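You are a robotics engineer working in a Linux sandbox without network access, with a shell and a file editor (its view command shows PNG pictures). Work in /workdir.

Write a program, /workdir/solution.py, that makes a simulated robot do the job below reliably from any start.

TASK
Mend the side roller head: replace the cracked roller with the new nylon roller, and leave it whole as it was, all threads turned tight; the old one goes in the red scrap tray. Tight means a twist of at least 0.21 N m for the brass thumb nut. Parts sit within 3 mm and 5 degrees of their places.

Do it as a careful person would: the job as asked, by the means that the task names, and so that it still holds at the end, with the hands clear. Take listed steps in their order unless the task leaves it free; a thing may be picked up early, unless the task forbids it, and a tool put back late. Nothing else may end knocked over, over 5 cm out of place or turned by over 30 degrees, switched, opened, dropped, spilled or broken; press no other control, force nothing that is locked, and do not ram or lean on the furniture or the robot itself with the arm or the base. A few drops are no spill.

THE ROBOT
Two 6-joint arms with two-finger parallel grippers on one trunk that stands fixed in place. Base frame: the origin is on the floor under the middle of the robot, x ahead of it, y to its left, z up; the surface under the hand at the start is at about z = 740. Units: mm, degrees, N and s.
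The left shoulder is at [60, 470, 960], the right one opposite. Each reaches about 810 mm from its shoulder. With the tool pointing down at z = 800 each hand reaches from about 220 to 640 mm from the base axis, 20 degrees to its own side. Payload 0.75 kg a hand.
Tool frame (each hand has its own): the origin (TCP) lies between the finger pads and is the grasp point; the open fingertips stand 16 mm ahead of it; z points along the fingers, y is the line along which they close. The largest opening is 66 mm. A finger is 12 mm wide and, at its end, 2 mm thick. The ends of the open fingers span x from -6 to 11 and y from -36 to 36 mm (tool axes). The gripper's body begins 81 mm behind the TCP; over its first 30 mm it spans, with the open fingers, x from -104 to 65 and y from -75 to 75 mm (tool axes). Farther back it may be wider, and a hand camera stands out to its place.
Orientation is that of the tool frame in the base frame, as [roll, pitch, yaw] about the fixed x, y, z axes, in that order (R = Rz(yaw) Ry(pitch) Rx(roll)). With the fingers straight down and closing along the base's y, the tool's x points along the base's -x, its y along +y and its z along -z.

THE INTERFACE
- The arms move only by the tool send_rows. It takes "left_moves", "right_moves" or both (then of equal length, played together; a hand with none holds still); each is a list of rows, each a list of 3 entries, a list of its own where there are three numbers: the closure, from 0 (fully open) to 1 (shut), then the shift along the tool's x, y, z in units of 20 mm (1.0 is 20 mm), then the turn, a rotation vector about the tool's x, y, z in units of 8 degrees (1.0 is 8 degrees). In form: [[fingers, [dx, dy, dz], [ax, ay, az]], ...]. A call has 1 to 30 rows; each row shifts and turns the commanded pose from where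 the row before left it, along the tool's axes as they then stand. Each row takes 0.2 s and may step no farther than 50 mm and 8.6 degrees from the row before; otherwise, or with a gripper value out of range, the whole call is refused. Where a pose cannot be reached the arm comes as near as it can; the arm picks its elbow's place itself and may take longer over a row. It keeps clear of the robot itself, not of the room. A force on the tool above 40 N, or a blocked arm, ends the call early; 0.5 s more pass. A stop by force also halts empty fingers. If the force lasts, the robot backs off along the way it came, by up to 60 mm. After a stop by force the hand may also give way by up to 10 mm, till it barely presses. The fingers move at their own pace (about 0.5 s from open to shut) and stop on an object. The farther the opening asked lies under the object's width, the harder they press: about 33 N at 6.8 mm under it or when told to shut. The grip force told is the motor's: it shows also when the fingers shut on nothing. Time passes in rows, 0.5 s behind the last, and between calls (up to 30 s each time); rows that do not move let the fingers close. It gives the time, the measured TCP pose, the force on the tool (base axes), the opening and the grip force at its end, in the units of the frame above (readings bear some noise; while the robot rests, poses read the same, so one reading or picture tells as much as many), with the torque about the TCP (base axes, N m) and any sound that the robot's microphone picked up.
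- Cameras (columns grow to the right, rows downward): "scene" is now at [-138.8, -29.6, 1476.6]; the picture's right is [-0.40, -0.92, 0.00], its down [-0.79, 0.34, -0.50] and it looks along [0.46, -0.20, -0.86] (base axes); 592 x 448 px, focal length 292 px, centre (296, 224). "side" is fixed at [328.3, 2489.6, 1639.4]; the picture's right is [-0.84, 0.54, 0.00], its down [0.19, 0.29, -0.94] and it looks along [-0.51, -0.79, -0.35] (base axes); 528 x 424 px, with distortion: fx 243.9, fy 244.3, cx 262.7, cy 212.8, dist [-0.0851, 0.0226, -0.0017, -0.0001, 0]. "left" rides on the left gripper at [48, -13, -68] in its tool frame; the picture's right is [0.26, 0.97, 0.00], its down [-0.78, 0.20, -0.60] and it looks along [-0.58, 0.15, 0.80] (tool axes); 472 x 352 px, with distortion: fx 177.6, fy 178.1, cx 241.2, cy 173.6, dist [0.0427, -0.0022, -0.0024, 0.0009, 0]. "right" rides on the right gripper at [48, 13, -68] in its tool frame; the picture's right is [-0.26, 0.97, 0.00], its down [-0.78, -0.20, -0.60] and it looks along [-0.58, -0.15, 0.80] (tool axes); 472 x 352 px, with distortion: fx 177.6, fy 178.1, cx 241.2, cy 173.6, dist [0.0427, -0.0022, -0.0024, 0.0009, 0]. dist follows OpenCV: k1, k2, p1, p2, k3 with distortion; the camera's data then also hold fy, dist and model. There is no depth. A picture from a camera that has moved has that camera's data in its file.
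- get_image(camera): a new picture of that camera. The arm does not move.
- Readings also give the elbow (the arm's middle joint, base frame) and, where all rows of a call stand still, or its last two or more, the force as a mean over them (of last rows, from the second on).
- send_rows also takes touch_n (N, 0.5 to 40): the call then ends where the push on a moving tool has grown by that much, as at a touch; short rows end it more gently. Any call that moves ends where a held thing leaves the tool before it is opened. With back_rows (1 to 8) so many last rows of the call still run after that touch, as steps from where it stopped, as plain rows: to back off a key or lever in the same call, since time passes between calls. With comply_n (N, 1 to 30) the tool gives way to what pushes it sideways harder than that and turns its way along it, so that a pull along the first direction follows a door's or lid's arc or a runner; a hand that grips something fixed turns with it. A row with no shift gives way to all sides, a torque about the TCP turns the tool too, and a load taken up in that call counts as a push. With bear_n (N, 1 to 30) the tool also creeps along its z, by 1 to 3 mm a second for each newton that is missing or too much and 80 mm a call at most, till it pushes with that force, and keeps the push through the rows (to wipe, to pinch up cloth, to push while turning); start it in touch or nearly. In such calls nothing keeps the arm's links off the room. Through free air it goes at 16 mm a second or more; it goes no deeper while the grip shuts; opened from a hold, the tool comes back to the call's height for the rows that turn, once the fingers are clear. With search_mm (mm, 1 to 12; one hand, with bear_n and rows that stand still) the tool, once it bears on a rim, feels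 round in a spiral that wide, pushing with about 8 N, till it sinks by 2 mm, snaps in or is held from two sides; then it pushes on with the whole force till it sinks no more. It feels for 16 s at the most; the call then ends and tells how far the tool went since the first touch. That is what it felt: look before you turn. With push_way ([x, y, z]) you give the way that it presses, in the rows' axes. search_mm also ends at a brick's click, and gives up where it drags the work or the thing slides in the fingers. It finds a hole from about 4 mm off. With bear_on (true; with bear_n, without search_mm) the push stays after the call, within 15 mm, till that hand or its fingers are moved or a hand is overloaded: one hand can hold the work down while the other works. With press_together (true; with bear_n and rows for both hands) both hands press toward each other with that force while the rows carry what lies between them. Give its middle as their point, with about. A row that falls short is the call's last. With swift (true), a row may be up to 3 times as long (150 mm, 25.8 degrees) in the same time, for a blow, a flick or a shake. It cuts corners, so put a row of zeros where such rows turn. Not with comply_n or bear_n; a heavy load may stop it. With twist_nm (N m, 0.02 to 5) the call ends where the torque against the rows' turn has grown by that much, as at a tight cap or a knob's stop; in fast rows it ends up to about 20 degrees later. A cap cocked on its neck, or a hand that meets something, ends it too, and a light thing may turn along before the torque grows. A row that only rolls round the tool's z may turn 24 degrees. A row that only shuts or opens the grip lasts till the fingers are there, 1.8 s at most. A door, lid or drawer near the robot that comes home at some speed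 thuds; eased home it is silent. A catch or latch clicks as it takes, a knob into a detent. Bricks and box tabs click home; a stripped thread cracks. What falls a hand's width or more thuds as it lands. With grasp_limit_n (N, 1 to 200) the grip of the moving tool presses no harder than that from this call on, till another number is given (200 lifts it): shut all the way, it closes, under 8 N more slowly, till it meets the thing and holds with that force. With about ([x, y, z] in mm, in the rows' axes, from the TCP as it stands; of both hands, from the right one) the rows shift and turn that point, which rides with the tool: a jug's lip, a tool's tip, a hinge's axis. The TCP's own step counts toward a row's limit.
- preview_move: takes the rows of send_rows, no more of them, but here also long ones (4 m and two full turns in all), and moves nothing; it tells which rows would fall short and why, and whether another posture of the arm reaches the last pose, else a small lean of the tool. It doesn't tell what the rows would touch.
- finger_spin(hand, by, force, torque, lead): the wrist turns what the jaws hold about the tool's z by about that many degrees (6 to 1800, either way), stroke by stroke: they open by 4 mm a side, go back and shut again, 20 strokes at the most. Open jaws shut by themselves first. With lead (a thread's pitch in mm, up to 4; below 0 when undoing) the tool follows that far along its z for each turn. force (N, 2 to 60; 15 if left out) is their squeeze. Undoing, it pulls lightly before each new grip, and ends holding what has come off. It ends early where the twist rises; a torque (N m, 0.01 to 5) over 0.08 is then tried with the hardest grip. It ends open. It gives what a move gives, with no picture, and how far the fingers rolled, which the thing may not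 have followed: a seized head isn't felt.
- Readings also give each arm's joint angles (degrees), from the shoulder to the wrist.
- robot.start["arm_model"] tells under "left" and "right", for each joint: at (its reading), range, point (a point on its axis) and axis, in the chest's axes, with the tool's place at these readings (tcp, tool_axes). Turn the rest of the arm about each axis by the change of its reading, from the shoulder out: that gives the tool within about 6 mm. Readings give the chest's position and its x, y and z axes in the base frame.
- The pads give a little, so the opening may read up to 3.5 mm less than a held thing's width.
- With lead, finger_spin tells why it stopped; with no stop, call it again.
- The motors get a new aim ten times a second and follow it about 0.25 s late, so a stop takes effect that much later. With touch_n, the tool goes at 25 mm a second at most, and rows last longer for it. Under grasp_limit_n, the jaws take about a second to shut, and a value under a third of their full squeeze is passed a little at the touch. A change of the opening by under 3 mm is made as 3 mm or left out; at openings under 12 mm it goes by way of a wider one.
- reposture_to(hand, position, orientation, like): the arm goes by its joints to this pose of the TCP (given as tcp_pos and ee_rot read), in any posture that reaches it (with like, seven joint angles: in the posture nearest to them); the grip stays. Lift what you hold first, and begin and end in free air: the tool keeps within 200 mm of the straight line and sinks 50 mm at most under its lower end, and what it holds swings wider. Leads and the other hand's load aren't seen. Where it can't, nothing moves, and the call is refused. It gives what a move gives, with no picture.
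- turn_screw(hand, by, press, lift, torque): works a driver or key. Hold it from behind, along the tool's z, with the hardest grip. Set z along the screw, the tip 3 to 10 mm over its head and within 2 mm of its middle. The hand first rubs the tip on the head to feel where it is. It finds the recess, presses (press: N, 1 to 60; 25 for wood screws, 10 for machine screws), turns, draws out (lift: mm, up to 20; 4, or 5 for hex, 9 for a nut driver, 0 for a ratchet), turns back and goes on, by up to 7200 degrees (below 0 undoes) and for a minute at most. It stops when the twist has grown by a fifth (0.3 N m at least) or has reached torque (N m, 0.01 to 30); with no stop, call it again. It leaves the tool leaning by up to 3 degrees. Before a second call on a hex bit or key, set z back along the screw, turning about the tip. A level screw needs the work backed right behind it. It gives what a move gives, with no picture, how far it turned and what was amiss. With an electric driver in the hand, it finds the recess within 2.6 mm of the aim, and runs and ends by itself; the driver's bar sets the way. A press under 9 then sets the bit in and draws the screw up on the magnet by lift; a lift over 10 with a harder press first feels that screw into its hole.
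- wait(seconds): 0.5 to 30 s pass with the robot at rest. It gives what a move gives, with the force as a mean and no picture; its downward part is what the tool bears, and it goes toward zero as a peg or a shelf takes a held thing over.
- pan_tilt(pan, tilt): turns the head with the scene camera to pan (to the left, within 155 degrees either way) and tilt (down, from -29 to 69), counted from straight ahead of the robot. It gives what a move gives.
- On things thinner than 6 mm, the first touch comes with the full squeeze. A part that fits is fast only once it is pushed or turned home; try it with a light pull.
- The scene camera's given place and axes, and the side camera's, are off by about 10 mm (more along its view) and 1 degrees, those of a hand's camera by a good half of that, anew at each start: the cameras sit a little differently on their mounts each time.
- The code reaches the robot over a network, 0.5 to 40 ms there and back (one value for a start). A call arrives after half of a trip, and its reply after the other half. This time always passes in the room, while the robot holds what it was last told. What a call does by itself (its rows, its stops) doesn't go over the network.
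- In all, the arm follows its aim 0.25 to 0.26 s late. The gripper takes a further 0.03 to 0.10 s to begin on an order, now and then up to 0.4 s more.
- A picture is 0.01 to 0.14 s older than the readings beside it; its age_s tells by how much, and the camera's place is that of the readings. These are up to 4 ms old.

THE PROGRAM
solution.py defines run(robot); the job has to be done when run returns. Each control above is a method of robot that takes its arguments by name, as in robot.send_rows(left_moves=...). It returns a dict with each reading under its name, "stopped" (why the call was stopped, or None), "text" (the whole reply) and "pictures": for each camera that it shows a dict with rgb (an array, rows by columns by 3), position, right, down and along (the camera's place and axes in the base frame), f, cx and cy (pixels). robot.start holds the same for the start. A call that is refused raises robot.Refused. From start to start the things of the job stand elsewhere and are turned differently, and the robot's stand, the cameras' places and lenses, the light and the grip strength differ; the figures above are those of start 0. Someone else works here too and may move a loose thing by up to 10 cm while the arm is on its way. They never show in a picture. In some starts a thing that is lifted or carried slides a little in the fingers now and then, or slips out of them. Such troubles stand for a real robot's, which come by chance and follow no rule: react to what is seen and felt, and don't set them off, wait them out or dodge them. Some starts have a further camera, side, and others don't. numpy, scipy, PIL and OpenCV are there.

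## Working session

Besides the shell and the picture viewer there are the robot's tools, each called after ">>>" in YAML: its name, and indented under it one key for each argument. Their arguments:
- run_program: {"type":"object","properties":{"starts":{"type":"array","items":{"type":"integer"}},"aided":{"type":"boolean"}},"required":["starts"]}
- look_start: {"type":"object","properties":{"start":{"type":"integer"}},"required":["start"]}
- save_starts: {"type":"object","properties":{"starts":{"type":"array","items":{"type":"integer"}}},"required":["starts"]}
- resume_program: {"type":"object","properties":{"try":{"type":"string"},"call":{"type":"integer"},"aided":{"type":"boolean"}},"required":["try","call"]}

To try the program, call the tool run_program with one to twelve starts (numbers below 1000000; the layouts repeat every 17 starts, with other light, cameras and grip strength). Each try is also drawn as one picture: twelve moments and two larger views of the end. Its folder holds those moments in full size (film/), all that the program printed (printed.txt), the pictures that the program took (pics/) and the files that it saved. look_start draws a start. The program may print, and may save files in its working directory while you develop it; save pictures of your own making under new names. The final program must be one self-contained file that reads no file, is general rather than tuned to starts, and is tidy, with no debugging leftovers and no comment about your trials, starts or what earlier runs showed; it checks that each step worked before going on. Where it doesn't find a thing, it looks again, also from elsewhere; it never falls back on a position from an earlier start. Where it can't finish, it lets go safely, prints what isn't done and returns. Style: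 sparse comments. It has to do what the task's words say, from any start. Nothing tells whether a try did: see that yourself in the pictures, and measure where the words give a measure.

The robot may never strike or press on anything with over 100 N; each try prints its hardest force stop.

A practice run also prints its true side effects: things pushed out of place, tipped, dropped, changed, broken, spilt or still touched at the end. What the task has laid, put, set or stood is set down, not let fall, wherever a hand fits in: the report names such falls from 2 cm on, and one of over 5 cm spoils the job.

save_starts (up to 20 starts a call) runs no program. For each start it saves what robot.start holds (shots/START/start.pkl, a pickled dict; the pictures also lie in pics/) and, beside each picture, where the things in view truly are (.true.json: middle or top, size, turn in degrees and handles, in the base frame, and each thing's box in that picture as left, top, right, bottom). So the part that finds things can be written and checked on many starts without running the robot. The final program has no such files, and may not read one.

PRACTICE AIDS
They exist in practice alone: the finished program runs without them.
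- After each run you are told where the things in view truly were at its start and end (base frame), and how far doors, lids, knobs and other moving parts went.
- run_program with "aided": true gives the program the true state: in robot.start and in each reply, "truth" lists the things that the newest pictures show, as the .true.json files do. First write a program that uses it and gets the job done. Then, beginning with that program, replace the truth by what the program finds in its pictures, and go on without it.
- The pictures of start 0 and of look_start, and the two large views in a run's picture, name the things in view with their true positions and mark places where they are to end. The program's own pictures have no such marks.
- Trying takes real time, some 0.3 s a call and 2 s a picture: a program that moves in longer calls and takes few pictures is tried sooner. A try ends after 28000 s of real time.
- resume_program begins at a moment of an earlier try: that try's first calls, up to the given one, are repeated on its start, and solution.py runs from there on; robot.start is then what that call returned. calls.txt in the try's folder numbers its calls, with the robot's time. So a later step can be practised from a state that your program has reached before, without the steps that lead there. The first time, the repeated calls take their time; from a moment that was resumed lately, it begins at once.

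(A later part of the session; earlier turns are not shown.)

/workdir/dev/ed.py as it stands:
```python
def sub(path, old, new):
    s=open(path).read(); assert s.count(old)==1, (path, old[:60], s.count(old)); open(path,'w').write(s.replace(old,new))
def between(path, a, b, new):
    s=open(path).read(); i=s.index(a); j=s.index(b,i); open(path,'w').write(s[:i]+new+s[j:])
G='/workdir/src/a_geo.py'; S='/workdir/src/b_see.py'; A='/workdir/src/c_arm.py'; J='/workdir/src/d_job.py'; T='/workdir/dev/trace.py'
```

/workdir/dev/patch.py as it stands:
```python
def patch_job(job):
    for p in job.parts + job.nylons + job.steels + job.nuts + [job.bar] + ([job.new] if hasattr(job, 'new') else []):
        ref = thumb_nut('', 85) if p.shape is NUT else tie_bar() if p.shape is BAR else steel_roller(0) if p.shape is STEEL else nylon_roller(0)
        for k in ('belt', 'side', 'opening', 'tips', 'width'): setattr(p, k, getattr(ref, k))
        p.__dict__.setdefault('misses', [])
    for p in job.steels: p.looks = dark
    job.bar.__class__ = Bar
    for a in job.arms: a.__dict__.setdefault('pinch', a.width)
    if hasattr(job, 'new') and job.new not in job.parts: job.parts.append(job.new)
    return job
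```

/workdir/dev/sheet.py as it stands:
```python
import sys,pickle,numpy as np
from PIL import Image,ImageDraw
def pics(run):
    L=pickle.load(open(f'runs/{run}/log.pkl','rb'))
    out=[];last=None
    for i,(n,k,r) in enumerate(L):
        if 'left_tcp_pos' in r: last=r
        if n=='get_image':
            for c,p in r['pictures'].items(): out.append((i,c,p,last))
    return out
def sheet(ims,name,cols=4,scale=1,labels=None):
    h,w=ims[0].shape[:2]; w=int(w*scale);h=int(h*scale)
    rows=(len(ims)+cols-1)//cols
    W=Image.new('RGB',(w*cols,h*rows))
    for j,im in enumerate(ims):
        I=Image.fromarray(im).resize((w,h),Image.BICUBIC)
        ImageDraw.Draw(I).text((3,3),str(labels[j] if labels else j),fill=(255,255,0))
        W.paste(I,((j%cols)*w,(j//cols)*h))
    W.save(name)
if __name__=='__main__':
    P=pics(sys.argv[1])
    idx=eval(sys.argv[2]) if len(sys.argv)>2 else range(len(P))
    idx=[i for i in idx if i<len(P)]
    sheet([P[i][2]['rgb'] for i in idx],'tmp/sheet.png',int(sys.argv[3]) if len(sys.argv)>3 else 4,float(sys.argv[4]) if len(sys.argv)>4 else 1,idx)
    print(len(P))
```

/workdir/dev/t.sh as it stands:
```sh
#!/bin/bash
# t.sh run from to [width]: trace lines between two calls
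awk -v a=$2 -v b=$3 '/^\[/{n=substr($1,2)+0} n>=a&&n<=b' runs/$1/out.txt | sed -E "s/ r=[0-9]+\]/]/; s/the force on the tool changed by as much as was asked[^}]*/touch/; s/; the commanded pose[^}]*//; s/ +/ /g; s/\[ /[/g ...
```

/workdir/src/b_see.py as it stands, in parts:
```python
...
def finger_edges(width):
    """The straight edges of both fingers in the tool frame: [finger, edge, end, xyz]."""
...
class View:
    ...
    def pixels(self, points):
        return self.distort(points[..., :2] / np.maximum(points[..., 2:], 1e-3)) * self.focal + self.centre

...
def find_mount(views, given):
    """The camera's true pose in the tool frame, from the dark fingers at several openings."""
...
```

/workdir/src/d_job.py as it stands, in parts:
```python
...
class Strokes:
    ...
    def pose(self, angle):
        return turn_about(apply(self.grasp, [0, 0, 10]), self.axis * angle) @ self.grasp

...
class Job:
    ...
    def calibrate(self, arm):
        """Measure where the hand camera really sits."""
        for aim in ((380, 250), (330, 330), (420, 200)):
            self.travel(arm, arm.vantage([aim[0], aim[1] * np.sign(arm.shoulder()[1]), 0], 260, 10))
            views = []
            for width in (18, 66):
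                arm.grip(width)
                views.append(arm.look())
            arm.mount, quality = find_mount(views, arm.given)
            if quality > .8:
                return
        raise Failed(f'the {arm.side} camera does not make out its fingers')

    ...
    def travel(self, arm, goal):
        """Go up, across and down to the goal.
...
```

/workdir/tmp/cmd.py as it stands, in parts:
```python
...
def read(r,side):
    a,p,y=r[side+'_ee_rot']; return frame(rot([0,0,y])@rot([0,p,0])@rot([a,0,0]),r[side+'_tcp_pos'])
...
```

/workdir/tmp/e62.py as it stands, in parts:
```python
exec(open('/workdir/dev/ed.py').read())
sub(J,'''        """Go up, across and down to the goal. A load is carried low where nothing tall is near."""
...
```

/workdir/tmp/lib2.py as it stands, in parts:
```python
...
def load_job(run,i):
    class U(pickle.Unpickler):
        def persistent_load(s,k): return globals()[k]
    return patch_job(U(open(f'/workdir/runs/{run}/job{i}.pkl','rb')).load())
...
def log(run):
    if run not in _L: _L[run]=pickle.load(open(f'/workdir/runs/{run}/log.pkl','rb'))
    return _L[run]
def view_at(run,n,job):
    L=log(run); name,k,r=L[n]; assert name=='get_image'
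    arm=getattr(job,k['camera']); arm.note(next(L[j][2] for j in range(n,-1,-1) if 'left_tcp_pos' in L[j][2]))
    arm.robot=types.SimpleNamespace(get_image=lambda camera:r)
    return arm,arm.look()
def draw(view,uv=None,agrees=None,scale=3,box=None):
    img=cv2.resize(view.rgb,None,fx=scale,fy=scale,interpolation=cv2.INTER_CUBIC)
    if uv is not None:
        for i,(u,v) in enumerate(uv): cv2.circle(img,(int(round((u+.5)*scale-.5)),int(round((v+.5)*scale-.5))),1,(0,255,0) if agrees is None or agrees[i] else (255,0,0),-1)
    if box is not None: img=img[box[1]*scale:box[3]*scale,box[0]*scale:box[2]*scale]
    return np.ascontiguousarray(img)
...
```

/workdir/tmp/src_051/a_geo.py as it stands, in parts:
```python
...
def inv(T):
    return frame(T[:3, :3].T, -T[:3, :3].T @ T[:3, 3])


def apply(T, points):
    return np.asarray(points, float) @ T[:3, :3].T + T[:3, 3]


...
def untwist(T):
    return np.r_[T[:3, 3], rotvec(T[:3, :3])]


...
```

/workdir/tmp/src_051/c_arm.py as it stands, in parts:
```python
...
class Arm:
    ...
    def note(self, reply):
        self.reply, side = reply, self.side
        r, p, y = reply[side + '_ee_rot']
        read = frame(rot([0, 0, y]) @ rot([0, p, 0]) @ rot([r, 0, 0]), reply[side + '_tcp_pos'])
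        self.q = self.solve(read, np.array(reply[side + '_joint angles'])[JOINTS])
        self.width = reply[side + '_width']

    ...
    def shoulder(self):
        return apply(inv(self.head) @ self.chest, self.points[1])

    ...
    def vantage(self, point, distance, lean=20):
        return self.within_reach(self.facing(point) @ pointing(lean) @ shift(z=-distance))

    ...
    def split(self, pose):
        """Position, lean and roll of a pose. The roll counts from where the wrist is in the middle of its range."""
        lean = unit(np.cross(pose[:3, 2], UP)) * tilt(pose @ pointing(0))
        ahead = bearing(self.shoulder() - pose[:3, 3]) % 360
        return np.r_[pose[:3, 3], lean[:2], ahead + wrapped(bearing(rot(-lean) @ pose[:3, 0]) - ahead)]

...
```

```bash
cd /workdir && cat > tmp/t63.py <<'EOF'
exec(open('/workdir/tmp/lib2.py').read())
run='058_start63'; L=log(run); job=load_job(run,0)
pics=[n for n,(name,k,r) in enumerate(L[:75]) if name=='get_image' and k['camera']=='right']
print(pics); ims=[]
for a,b in zip(pics[0::2],pics[1::2]):
    if b-a!=2: break
    arm,v1=view_at(run,a,job); arm,v2=view_at(run,b,job)
    m,q=find_mount([v1,v2],arm.given); print(a,b,q,untwist(inv(arm.given)@m),v1.width,v2.width,v1.rgb.mean(),v2.rgb.mean())
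    if len(ims)<6:
      for v in (v1,v2):
        e=finger_edges(v.width); t=np.linspace(0,1,12)[:,None,None,None]; p=(e[:,:,0]+t*(e[:,:,1]-e[:,:,0])).reshape(-1,3)
        ims.append(draw(v,v.pixels(apply(inv(m),p)),None,1))
cv2.imwrite('tmp/sheet.png',np.vstack([np.hstack(ims[0::2]),np.hstack(ims[1::2])])[...,::-1])
EOF
python tmp/t63.py; dev/t.sh 058_start59 109 150 190 | grep -v observe
```

```text
[9, 11, 14, 16, 19, 21, 35, 37, 40, 42, 45, 47, 61, 63, 66, 68, 71, 73]
9 11 0.7412280701754386 [ 9.63  2.76 11.86 -0.46 -0.4  -0.1 ] 18.2 66.1 108.50107938495121 102.81566592835131
14 16 0.7807017543859649 [ 9.51  2.8  11.82 -0.44 -0.31 -0.08] 18.0 66.1 108.60822940742167 107.57776988636364
19 21 0.7807017543859649 [ 9.33  2.87 11.89 -0.34 -0.21 -0.09] 18.2 65.9 105.8259220916795 100.89168632832563
35 37 0.7368421052631579 [ 9.42  2.89 11.95 -0.32 -0.25 -0.11] 17.6 65.5 110.53303158705701 95.41196391884951
40 42 0.7675438596491229 [ 9.53  2.85 11.79 -0.4  -0.33 -0.09] 18.4 66.1 107.32541048728814 104.28172147855675
45 47 0.7894736842105263 [ 9.53  2.87 11.79 -0.38 -0.33 -0.1 ] 18.2 66.1 102.17484631805341 95.18892045454545
61 63 0.7192982456140351 [ 9.43  2.87 11.97 -0.33 -0.26 -0.11] 17.6 65.5 106.57366902606574 104.37715876990241
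66 68 0.7763157894736842 [ 9.54  2.83 11.8  -0.42 -0.33 -0.09] 18.4 66.1 110.13968605546995 90.63414066512584
71 73 0.8026315789473685 [ 9.5   2.78 11.83 -0.44 -0.32 -0.09] 18.2 66.1 110.07063952555212 96.48357248330765
[109 t=246] set_down R [-110. -120. 0.] -> True tcp[-111.2 -124.6 59.2] w49.2 F[0.8, 0.4, -2.5] tw-0.01
[109 t=246] ===== checkpoint 4 call 109
[109 t=246] ===== take off the tie bar
[120 t=258] glide [0. -0.9 113.] -> True tcp[-1.4 -1.4 106.9] w49.2 F[2.1, 2.6, 0.3] tw0.03
[120 t=258] reach_for R tie bar [0. -0.9 113.] -> None tcp[-1.4 -1.4 106.9] w49.2 F[2.1, 2.6, 0.3] tw0.03
[122 t=260] clasp R tie bar -> False tcp[-0.7 -2.8 102.7] w48.0 F[4.4, 3.6, 0.1] tw0.05
[133 t=270] glide [0. -0.9 113.] -> True tcp[0.2 -2. 107.4] w48.0 F[2.3, 2.5, 1.1] tw0.00
[133 t=270] reach_for R tie bar [0. -0.9 113.] -> None tcp[0.2 -2. 107.4] w48.0 F[2.3, 2.5, 1.1] tw0.00
[135 t=272] clasp R tie bar -> False tcp[-0.4 -2.2 108.4] w48.0 F[-4.3, -4.6, -0.3] tw0.05
[144 t=280] glide [0. -0.9 113.] -> True tcp[-0.7 -1.7 113.5] w48.0 F[-0.2, 0.1, 0.3] tw0.02
[144 t=280] reach_for R tie bar [0. -0.9 113.] -> None tcp[-0.7 -1.7 113.5] w48.0 F[-0.2, 0.1, 0.3] tw0.02
[145 t=282] clasp R tie bar -> True tcp[-0.9 -2.2 113.7] w27.8 load[-1. 0. 93.] tilt[0. 0.3] yaw-90.03 F[-4.5, -5.3, 0.4] tw-0.03
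[147 t=283] draw_off R tie bar -> None tcp[0.6 -1.4 154.6] w27.8 load[0.5 0.4 133.9] tilt[0.1 -0.2] yaw-90.23 F[-2.9, -2.4, -3.5] tw-0.02
```

View /workdir/tmp/sheet.png

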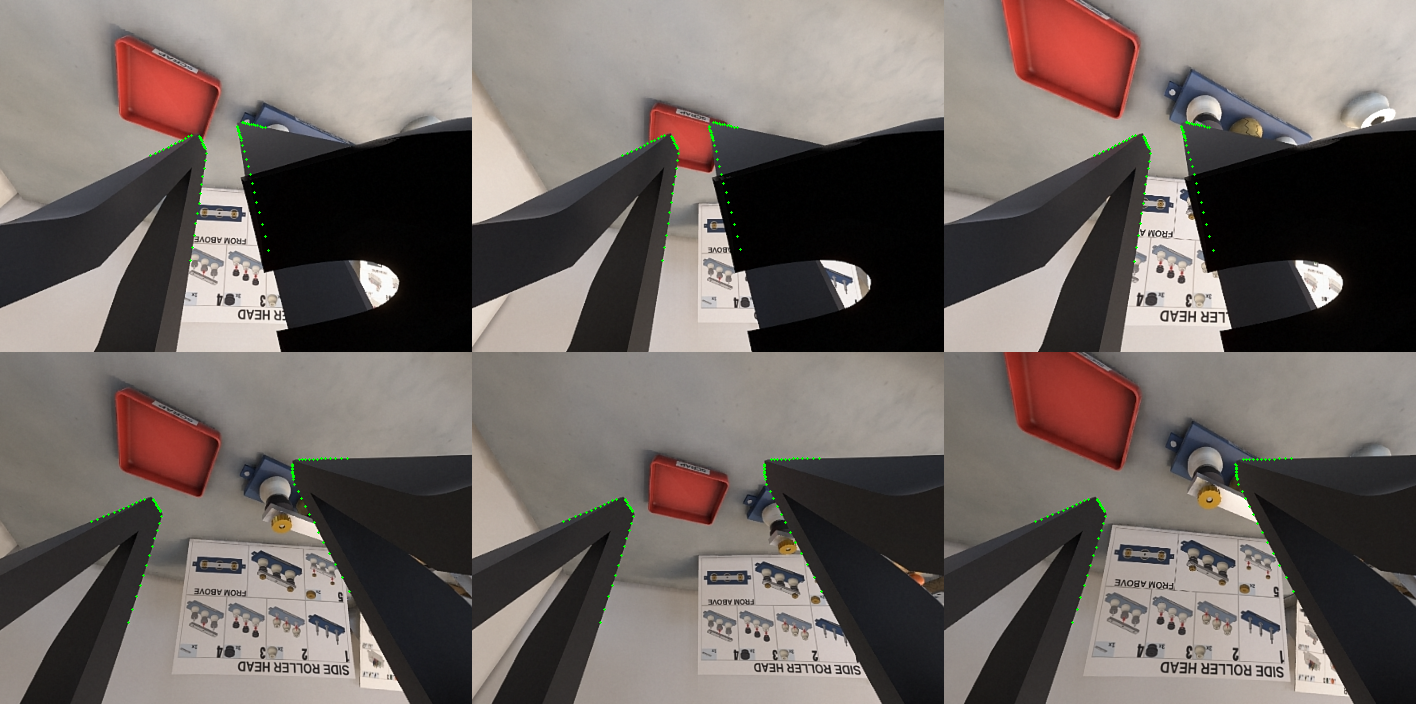

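```bash
cd /workdir && cat > tmp/t64.py <<'EOF'
exec(open('/workdir/tmp/lib2.py').read())
run='058_start59'; L=log(run); job=load_job(run,5); arm=job.right
for n in range(110,146):
    name,k,r=L[n]
    if name!='send_rows': print(n,name); continue
    arm.note(r); m=np.array([x[1] for x in k['right_moves']])*20
    print(n,len(m),'cmd',m.sum(0).round(1),'tcp',arm.pose()[:3,3].round(1),'q',arm.q.round(2),'w',arm.width,r['right_ft_force'])
EOF
python tmp/t64.py; cat > tmp/t65.py <<'EOF'
import re,glob,numpy as np
rows=[]
for f in glob.glob('/workdir/runs/05[08]*/out.txt')+glob.glob('/workdir/runs/040*/out.txt'):
    for l in open(f):
        m=re.search(r'reach_for (\w) (.*?) \[(.*?)\] -> None tcp\[(.*?)\]',l)
        if m: rows.append((m[2][-9:],float(m[4].split()[2])-float(m[3].split()[2])))
for k in sorted(set(r[0] for r in rows)):
    v=np.sort([r[1] for r in rows if r[0]==k]); print(k,len(v),np.percentile(v,[0,5,25,50,75,95,100]).round(1),v[:6].round(1))
EOF
python tmp/t65.py
```

```text
110 14 cmd [-110.6 -108.9 -112.3] tcp [ -8.8 -10.6 188.8] q [ 47.28  47.98  39.42   6.01  86.91 -43.22] w 49.2 [-5.1, -5.5, -1.2]
111 2 cmd [0. 0. 0.] tcp [ -8.7 -10.6 188.8] q [ 47.25  47.91  39.57   6.08  86.77 -43.26] w 49.2 [-5.0, -6.2, -0.8]
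112 get_image
113 4 cmd [ -3.4 -10.2  42.5] tcp [  1.2  -0.5 145.7] q [ 47.2   54.45  35.31   6.1   85.05 -43.36] w 49.2 [-5.3, -4.4, -0.5]
114 get_image
115 2 cmd [ 3.7  2.3 14.6] tcp [ -0.1  -1.9 134.5] q [ 47.2   54.58  37.17   6.13  83.62 -43.46] w 49.2 [0.4, 0.0, 0.7]
116 2 cmd [ 0.4 -0.2  5. ] tcp [  0.5  -1.2 131.6] q [ 47.18  54.74  37.41   6.21  83.02 -43.64] w 49.2 [-0.2, -0.3, 1.2]
117 2 cmd [0.9 0.3 4.9] tcp [ -0.2  -2.1 123.3] q [ 47.2   54.97  38.56   6.16  82.   -43.65] w 49.2 [1.2, 0.8, 1.0]
118 2 cmd [ 0.3 -0.3  5. ] tcp [ -0.1  -2.  119.5] q [ 47.17  54.85  39.52   6.23  80.94 -43.69] w 49.2 [1.0, 1.5, 0.7]
119 2 cmd [ 0.4 -0.2  5. ] tcp [  0.1  -1.5 115.3] q [ 47.21  55.1   39.84   6.17  80.31 -43.8 ] w 49.2 [-1.4, -1.9, 0.0]
120 2 cmd [0.3 0.  2.3] tcp [ -1.5  -2.1 106.9] q [ 47.19  55.25  41.16   6.5   79.13 -44.04] w 49.2 [2.1, 2.6, 0.3]
121 2 cmd [0. 0. 0.] tcp [ -0.4  -3.1 106.8] q [ 47.12  55.33  41.02   6.27  79.24 -43.86] w 44.0 [-2.1, -1.6, -0.5]
122 2 cmd [0. 0. 0.] tcp [ -0.8  -3.5 102.8] q [ 47.09  55.39  41.69   6.36  78.6  -43.98] w 48.0 [4.4, 3.6, 0.1]
123 7 cmd [ -6.6   9.1 -94.4] tcp [ -7.8 -10.6 187.3] q [ 47.18  48.71  38.33   6.09  87.63 -43.18] w 48.0 [0.2, 0.1, -1.9]
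124 2 cmd [0. 0. 0.] tcp [ -7.8 -10.5 187.8] q [ 47.19  48.75  38.15   6.09  87.76 -43.16] w 48.0 [-0.2, 0.4, -1.3]
125 get_image
126 4 cmd [-1.9 -8.8 51.6] tcp [ -1.5  -1.  152.7] q [ 47.4   52.91  36.95   6.    84.58 -43.16] w 48.0 [-4.5, -4.9, 0.1]
127 get_image
128 3 cmd [ 4.6 -0.8 21.7] tcp [ -0.7   0.6 133.9] q [ 47.4   54.24  37.97   6.16  82.51 -44.02] w 48.0 [-0.1, 0.3, 0.8]
129 2 cmd [ 2.  -0.5  4.8] tcp [ -1.4  -0.8 126.6] q [ 47.4   54.97  37.91   6.01  82.65 -43.66] w 48.0 [1.5, 1.8, 1.9]
130 2 cmd [ 0.9 -1.   4.9] tcp [ -0.3  -2.8 116.6] q [ 47.28  55.04  39.68   5.81  80.88 -43.64] w 48.0 [-1.7, -2.0, -0.2]
131 2 cmd [-0.6 -0.3  3.5] tcp [  1.2  -1.  118. ] q [ 47.3   55.33  38.87   5.79  80.96 -43.47] w 48.0 [-5.0, -4.9, -0.7]
132 2 cmd [0.8 0.7 4.8] tcp [  1.5  -0.6 116. ] q [ 47.3   55.41  39.1    5.78  80.5  -43.4 ] w 48.0 [1.0, 1.0, 1.5]
133 2 cmd [0.8 1.  2.7] tcp [  0.2  -2.5 107.6] q [ 47.27  55.41  40.69   5.81  79.33 -43.49] w 48.0 [2.3, 2.5, 1.1]
134 2 cmd [0. 0. 0.] tcp [ -0.2  -2.3 106.8] q [ 47.21  55.4   40.89   6.1   79.14 -43.52] w 44.0 [3.7, 5.0, 5.2]
135 2 cmd [0. 0. 0.] tcp [ -0.4  -2.7 108.6] q [ 47.23  55.23  40.86   6.03  79.41 -43.47] w 48.0 [-4.3, -4.6, -0.3]
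136 7 cmd [ -5.1   8.6 -89. ] tcp [ -7.6 -11.5 180. ] q [ 47.19  49.25  38.67   5.87  87.35 -42.85] w 48.0 [1.3, 1.8, -1.4]
137 2 cmd [0. 0. 0.] tcp [ -7.5 -11.4 180.5] q [ 47.17  49.21  38.66   5.94  87.33 -42.87] w 48.0 [0.1, 0.8, -1.7]
138 get_image
139 3 cmd [-4.8 -7.4 44.6] tcp [ -1.   -0.6 156. ] q [ 47.35  52.73  36.67   6.11  84.72 -43.67] w 48.0 [-2.8, -3.3, -0.6]
140 get_image
141 3 cmd [ 5.5 -1.  24.5] tcp [ -1.3  -0.6 131.6] q [ 47.38  54.7   37.48   6.13  83.19 -43.43] w 48.0 [-2.9, -3.9, 0.3]
142 2 cmd [ 1.1 -0.9  4.9] tcp [  0.1   0.4 126.1] q [ 47.36  55.23  37.51   6.06  82.42 -43.5 ] w 48.0 [1.2, 1.1, 0.9]
143 2 cmd [1.7 0.1 4.9] tcp [  0.8  -0.3 123.4] q [ 47.38  55.2   38.08   5.72  81.83 -43.58] w 48.0 [0.7, 0.9, 2.3]
144 2 cmd [1.2 0.7 4.9] tcp [ -0.9  -2.2 113.7] q [ 47.41  55.34  39.66   5.66  80.73 -43.41] w 48.0 [-0.2, 0.1, 0.3]
145 2 cmd [0. 0. 0.] tcp [ -1.1  -2.6 113.9] q [ 47.39  55.35  39.58   5.67  80.93 -43.41] w 27.8 [-4.5, -5.3, 0.4]
ed roller 24 [-3.8 -3.3 -2.1 -0.6  0.3  1.   1.1] [-3.8 -3.4 -2.5 -2.4 -2.4 -2.3]
el roller 24 [-6.6 -4.7 -1.9 -0.6  0.4  1.2  1.2] [-6.6 -4.8 -4.  -3.6 -2.6 -2. ]
thumb nut 104 [-7.  -5.2 -2.1 -0.6  0.3  1.   1.2] [-7.  -6.8 -6.6 -6.1 -5.6 -5.5]
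tie bar 26 [-6.1 -5.4 -2.6 -1.7  0.   0.7  1.1] [-6.1 -5.6 -4.9 -4.3 -4.  -3.2]
```

```bash
cd /workdir && cat > tmp/e63.py <<'EOF'
exec(open('/workdir/dev/ed.py').read())
sub(J,'''        for aim in ((380, 250), (330, 330), (420, 200)):
            self.travel(arm, arm.vantage([aim[0], aim[1] * np.sign(arm.shoulder()[1]), 0], 260, 10))
''','''        for x, y, enough in ((380, 250, .8), (330, 330, .7), (420, 200, .6)):
            self.travel(arm, arm.vantage([x, y * np.sign(arm.shoulder()[1]), 0], 260, 10))
''')
sub(J,'''            if quality > .8:
''','''            if quality > enough:
''')
EOF
python tmp/e63.py; dev/t.sh 058_start63 395 468 170 | grep -v observe; dev/t.sh 058_start61 232 290 170 | grep -v "observe"
```

```text
[401 t=661] glide [-0.8 85.8 139.6] 4 -> True tcp[-0. 85.6 141.5] w28.6 load[0.8 85. 120.9] tilt[0.4 -0.2] F[1.5, -2.1, 0.1] tw-0.00
[402 t=663] NOTE {'stopped in row 3 (left hand)': "touch} 
[403 t=664] NOTE {'stopped in row 3 (left hand)': "touch} 
[403 t=664] lower L [0. 85. 112.] -> 6.56 tcp[-1. 85.4 139.2] w28.6 load[-0.2 84.7 118.6] tilt[0.3 -0.1] F[-4.6, 3.9, -1.2] tw0.01
[404 t=674] NOTE {'the left tool went since the first touch': [-0.4, 0.9, -4.9], 'stopped in row 5 (left hand)': 'it sank and bears again, or is held from two sides} tcp[
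[405 t=675] NOTE {'stopped in row 1 (left hand)': "touch} 
[405 t=675] lower L [0. 85. 112.] -> -0.64 tcp[-0.5 85.6 132.] w28.3 load[0.5 84.8 111.4] tilt[-0.1 -0.7] F[-2.2, 3.5, -1.6] tw0.01
[405 t=675] slip_on L left thumb nut 112.00 -> None tcp[-0.5 85.6 132.] w28.3 load[0.5 84.8 111.4] tilt[-0.1 -0.7] F[-2.2, 3.5, -1.6] tw0.01
[406 t=676] let_go L [0. 85. 112.] True -> None tcp[-0.6 85.3 133.6] w49.3 F[-3.4, 5.1, -1.1] tw0.01
[418 t=687] glide [-0.3 85.4 134.] -> True tcp[-0.6 86.6 127.4] w49.3 F[0.5, -0.3, -0.8] tw0.03
[418 t=687] reach_for L left thumb nut [-0.3 85.4 134.] -> None tcp[-0.6 86.6 127.4] w49.3 F[0.5, -0.3, -0.8] tw0.03
[420 t=693] stroke -160 160 -> False tcp[0. 85.3 127.9] w28.3 F[-0.4, 0.4, -1.1] tw0.07
[422 t=701] stroke -160 160 -> False tcp[-0.8 85.8 127.6] w28.3 F[-1.9, 1.6, 0.5] tw0.07
[425 t=711] stroke -160 160 -> False tcp[-0.6 85.8 127.5] w29.0 F[-4.5, 2.7, 0.0] tw0.05
[428 t=720] stroke -160 160 -> False tcp[0.6 85.3 132.] w28.3 F[1.0, -1.2, -0.1] tw0.07
[433 t=730] stroke -160 160 -> False tcp[-0.4 85.7 126.7] w28.3 F[1.5, -1.0, 3.5] tw0.02
[434 t=733] stroke -160 160 RAISED Failed the fingers have caught on something beside the left thumb nut
[434 t=733] screw_down L left thumb nut RAISED Failed the fingers have caught on something beside the left thumb nut
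[434 t=733] FAILED TRY: the fingers have caught on something beside the left thumb nut
[434 t=733] ===== checkpoint 11_434 call 434
[438 t=737] free_hand -> None
[440 t=739] pose_on_post L view left thumb nut -> [0.1 85.1 106.9] tilt0.3 part q0.89 n99 x[0.1 0.1 1.9 0.1 0.3 0.] | part q0.89 n99 x[-0. 0.2 -3.9 0.1 0.3 -0.] | part q0
[450 t=749] glide [-0.3 85.4 134.] -> True tcp[0.2 84.6 133.6] w49.0 F[2.6, -2.4, 0.4] tw-0.02
[450 t=749] reach_for L left thumb nut [-0.3 85.4 134.] -> None tcp[0.2 84.6 133.6] w49.0 F[2.6, -2.4, 0.4] tw-0.02
[454 t=762] stroke -160 160 -> False tcp[-0.3 85.9 129.4] w29.0 F[-3.0, 3.9, -3.4] tw0.06
[460 t=778] stroke -160 160 -> True tcp[-0.8 85.2 128.2] w42.1 F[-3.5, 4.7, -0.3] tw-0.02
[462 t=782] stroke -30 -22 -> False tcp[0.4 85.8 131.1] w28.6 F[1.5, -3.0, 8.8] tw0.43
[465 t=784] tighten -> 0.42 tcp[-0.8 86.2 126.6] w41.8 F[-2.4, 3.0, -0.2] tw0.03
[466 t=786] screw_down L left thumb nut -> True tcp[-11.4 98.9 167.1] w41.8 F[5.1, -7.2, -0.7] tw-0.01
[468 t=788] pose_on_post L view left thumb nut -> [-0.1 85. 105.1] tilt0.2 part q0.85 n98 x[-0.1 -0. 0.1 0.1 0.2 -0.] | part q0.33 n98 x[-0.1 -0. -0.7 -0. -0. 0.] | part 
[468 t=788] ===== checkpoint 12 call 468
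[232 t=445] pose_on_post R view new nylon roller -> [-0.1 0.1 25.] tilt1.1 part q0.98 n158 x[-0.1 0.1 1. 0.7 -0.8 0.] | part q0.98 n158 x[-0.2 -0. -4.7 0.8 -0.9 0.] | par
[232 t=445] ===== checkpoint 8 call 232
[232 t=445] ===== refit the steel roller
[234 t=449] spot R steel roller [-154.9 -40.6 1.3] fit_any_way -> True [-156.6 -40.8 1.] tilt0 TRUE [-160. -42. 14.]t0 part q0.79 n168 x[1.6 -0.7 -0.3 0. -0.3 -0.] | part
[234 t=449] make_handy R steel roller 0 -> (0 0 0) tcp[-176. -56. 99.] w65.9 F[0.5, 0.3, 2.2] tw-0.01
[237 t=453] spot R steel roller [-156.6 -40.8 1.] fit_part -> False [-156.6 -40.8 1.] tilt0 TRUE [-242. -68. 15.]t0 part q0.00 n154 x[-1.5 7.2 -0.4 -0.5 -0.2 -0.]
[237 t=453] close_in R steel roller <lambda> array -> False tcp[-157. -40.2 63.6] w65.9 F[0.0, 1.0, 1.3] tw-0.03
[237 t=453] pick_up R steel roller (0 0 0) -> False tcp[-157. -40.2 63.6] w65.9 F[0.0, 1.0, 1.3] tw-0.03
[239 t=456] spot R steel roller [-156.6 -40.8 1.] fit_any_way -> False [-156.6 -40.8 1.] tilt0 TRUE [-242. -68. 15.]t0 part q0.03 n195 x[11.3 -5.8 10.2 0.4 0.9 -2.1] | pa
[241 t=460] sightings R steel roller -> ([1.9 -182.3 17.3] [22.4 32.1 123.1] [24.4 38. 113.9]) tilt77 tilt77 tilt77 TRUE [-242. -68. 15.]t0 part q0.80 n133 x[-1.5 1.2 1.8
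[243 t=477] spot R steel roller [1.9 -182.3 17.3] fit_any_way -> False [-156.6 -40.8 1.] tilt0 TRUE [-242. -68. 15.]t0 part q0.22 n174 x[7. -8.4 -3.8 0.5 0.5 3.1] | part 
[245 t=481] spot R steel roller [22.4 32.1 123.1] fit_any_way -> False [-156.6 -40.8 1.] tilt0 TRUE [-242. -68. 15.]t0 part q0.53 n191 x[14.1 -8.9 15.2 0.4 0.7 7.4] | par
[247 t=482] spot R steel roller [24.4 38. 113.9] fit_any_way -> False [-156.6 -40.8 1.] tilt0 TRUE [-242. -68. 15.]t0 part q0.50 n191 x[14.1 -6.1 15.6 0.3 1.6 5.9] | part
[249 t=486] sightings R steel roller -> () TRUE [-242. -68. 15.]t0 part q0.88 n26 x[1.3 8.5 -1. -0.5 0.1 -0.7] | part q0.85 n33 x[-1. 8.3 1.8 -0.5 -0.1 -0.6] | part q0.71
[251 t=503] sightings R steel roller -> ([10. 29.8 120.4] [-238.8 -67.7 2.3] [-242.1 -107.4 17.6]) tilt77 tilt0 tilt77 TRUE [-242. -68. 15.]t0 part q0.68 n195 x[-17.1 -3.
[253 t=520] spot R steel roller [-238.8 -67.7 2.3] fit_any_way -> True [-239.5 -68. 1.5] tilt0 TRUE [-242. -68. 15.]t0 part q0.76 n169 x[-0.9 -0.4 -0.8 -0.5 0.6 0.] | par
[253 t=520] any_grip steel roller -> None 
[253 t=520] any_hold steel roller -> (R (0 0 15)) 
[256 t=524] spot R steel roller [-239.5 -68. 1.5] fit_part -> True [-239.7 -68.2 1.9] tilt0 TRUE [-242. -68. 15.]t0 part q0.74 n166 x[-0.4 -0.3 0.4 -0.5 0.6 0.]
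[258 t=527] close_in R steel roller <lambda> array -> True tcp[-238.3 -67.8 23.] w65.9 F[1.0, 0.6, 1.0] tw-0.00
[262 t=535] shove steel roller -> None
[264 t=540] spot R steel roller [-187.9 -49.5 1.9] fit_any_way -> True [-188.2 -49. 1.6] tilt0 TRUE [-190. -50. 14.]t0 part q0.80 n168 x[-0.4 0.5 -0.3 0. 0.4 -0.] | part 
[264 t=540] make_handy R steel roller 0 -> (100 0 0) tcp[-190.4 -75.7 101.] w65.3 F[0.5, 1.1, 0.9] tw-0.00
[267 t=546] spot R steel roller [-188.2 -49. 1.6] fit_part -> True [-188.1 -49. 1.7] tilt0 TRUE [-190. -50. 14.]t0 part q0.74 n152 x[-0.1 0.1 0.1 0.2 0.7 -0.]
[269 t=549] close_in R steel roller <lambda> array -> True tcp[-189. -48.5 26.5] w65.3 F[0.5, 0.6, 1.4] tw-0.01
[270 t=550] clasp R steel roller -> True tcp[-188.9 -48.6 25.8] w45.4 load[-188.1 -48.9 1.7] tilt[0.1 -0.] F[0.0, 0.3, 6.8] tw0.01
[272 t=551] pick_up R steel roller (100 0 0) -> True tcp[-192.3 -52.8 48.7] w45.4 load[-191.9 -53.7 24.3] tilt[-0.9 1.3] F[0.3, 0.0, -4.0] tw-0.00
[281 t=562] glide [0.7 0.7 129.5] 4 -> True tcp[0.6 1.4 134.4] w45.4 load[-0.3 0.5 110.] tilt[-0.4 0.4] F[2.2, 1.6, -0.9] tw0.04
[282 t=566] NOTE {'stopped in row 14 (right hand)': "touch} 
[282 t=566] lower R [0. 0. 64.] -> -0.02 tcp[0.5 0.1 88.4] w45.1 load[-0.3 -0.7 64.] tilt[-0.3 0.1] F[-2.7, -1.4, -2.3] tw-0.03
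[282 t=566] slip_on R steel roller 64.00 -> None tcp[0.5 0.1 88.4] w45.1 load[-0.3 -0.7 64.] tilt[-0.3 0.1] F[-2.7, -1.4, -2.3] tw-0.03
[283 t=567] let_go R [0. 0. 64.] True -> None tcp[0.5 0.3 87.7] w65.9 F[2.6, 2.7, 0.6] tw0.01
[286 t=571] pose_on_post R view steel roller -> [-0.1 -0.2 63.8] tilt0.3 part q0.73 n172 x[-0.1 -0.2 -0.2 -0.2 0.2 -0.] | part q0.72 n175 x[-0.2 -0.3 -6. -0.2 0.1 -0.] | 
[286 t=571] ===== checkpoint 9 call 286
[286 t=571] ===== refit the tie bar
[288 t=574] spot R tie bar [-111.6 -301.7 0.8] fit_any_way -> True [-110.8 -301.4 1.3] tilt0 TRUE [-114. -301. 7.]t0 part q0.74 n305 x[0.1 0.7 -0.7 -0. -0. -0.1] | part q
[288 t=574] make_handy R tie bar 0 -> (70.52 0 0) tcp[-110.2 -299.1 148.5] w65.9 F[0.1, -0.4, 1.9] tw0.04
```

```bash
cd /workdir && cat src/*.py > solution.py && cp solution.py tmp/solution_059.py && rm -rf tmp/src_059 && cp -r src tmp/src_059 && awk 'length>120' solution.py; python - <<'EOF'
import ast,re
s=open('/workdir/solution.py').read(); t=ast.parse(s)
names=[n.name for n in ast.walk(t) if isinstance(n,(ast.FunctionDef,ast.ClassDef))]+[x.id for n in t.body if isinstance(n,ast.Assign) for tt in n.targets for x in ast.walk(tt) if isinstance(x,ast.Name)]
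print([n for n in names if len(re.findall(r'\b'+n+r'\b',s))<2], len(s.splitlines()))
for f in ast.walk(t):
    if isinstance(f,ast.FunctionDef):
        used={x.id for x in ast.walk(f) if isinstance(x,ast.Name) and isinstance(x.ctx,ast.Load)}
        bound={a.arg for a in f.args.args}|{x.id for x in ast.walk(f) if isinstance(x,ast.Name) and isinstance(x.ctx,ast.Store)}
        u=bound-used-{'_','self'}
        if u: print(f.name,u)
EOF
grep -n "open(\|truth\|print(" solution.py
```

```text
['run'] 1718
grey {'g'}
on_edge {'pose'}
933:    def swing_open(self, angle):
949:        self.swing_open(start)
981:        self.swing_open(0)
1711:        print('The roller is replaced and the head is whole again.')
1714:        print(f'Stopped because {trouble}. Not done: {left}.')
1718:        print(f'The hands are not clear because {trouble}.')
```

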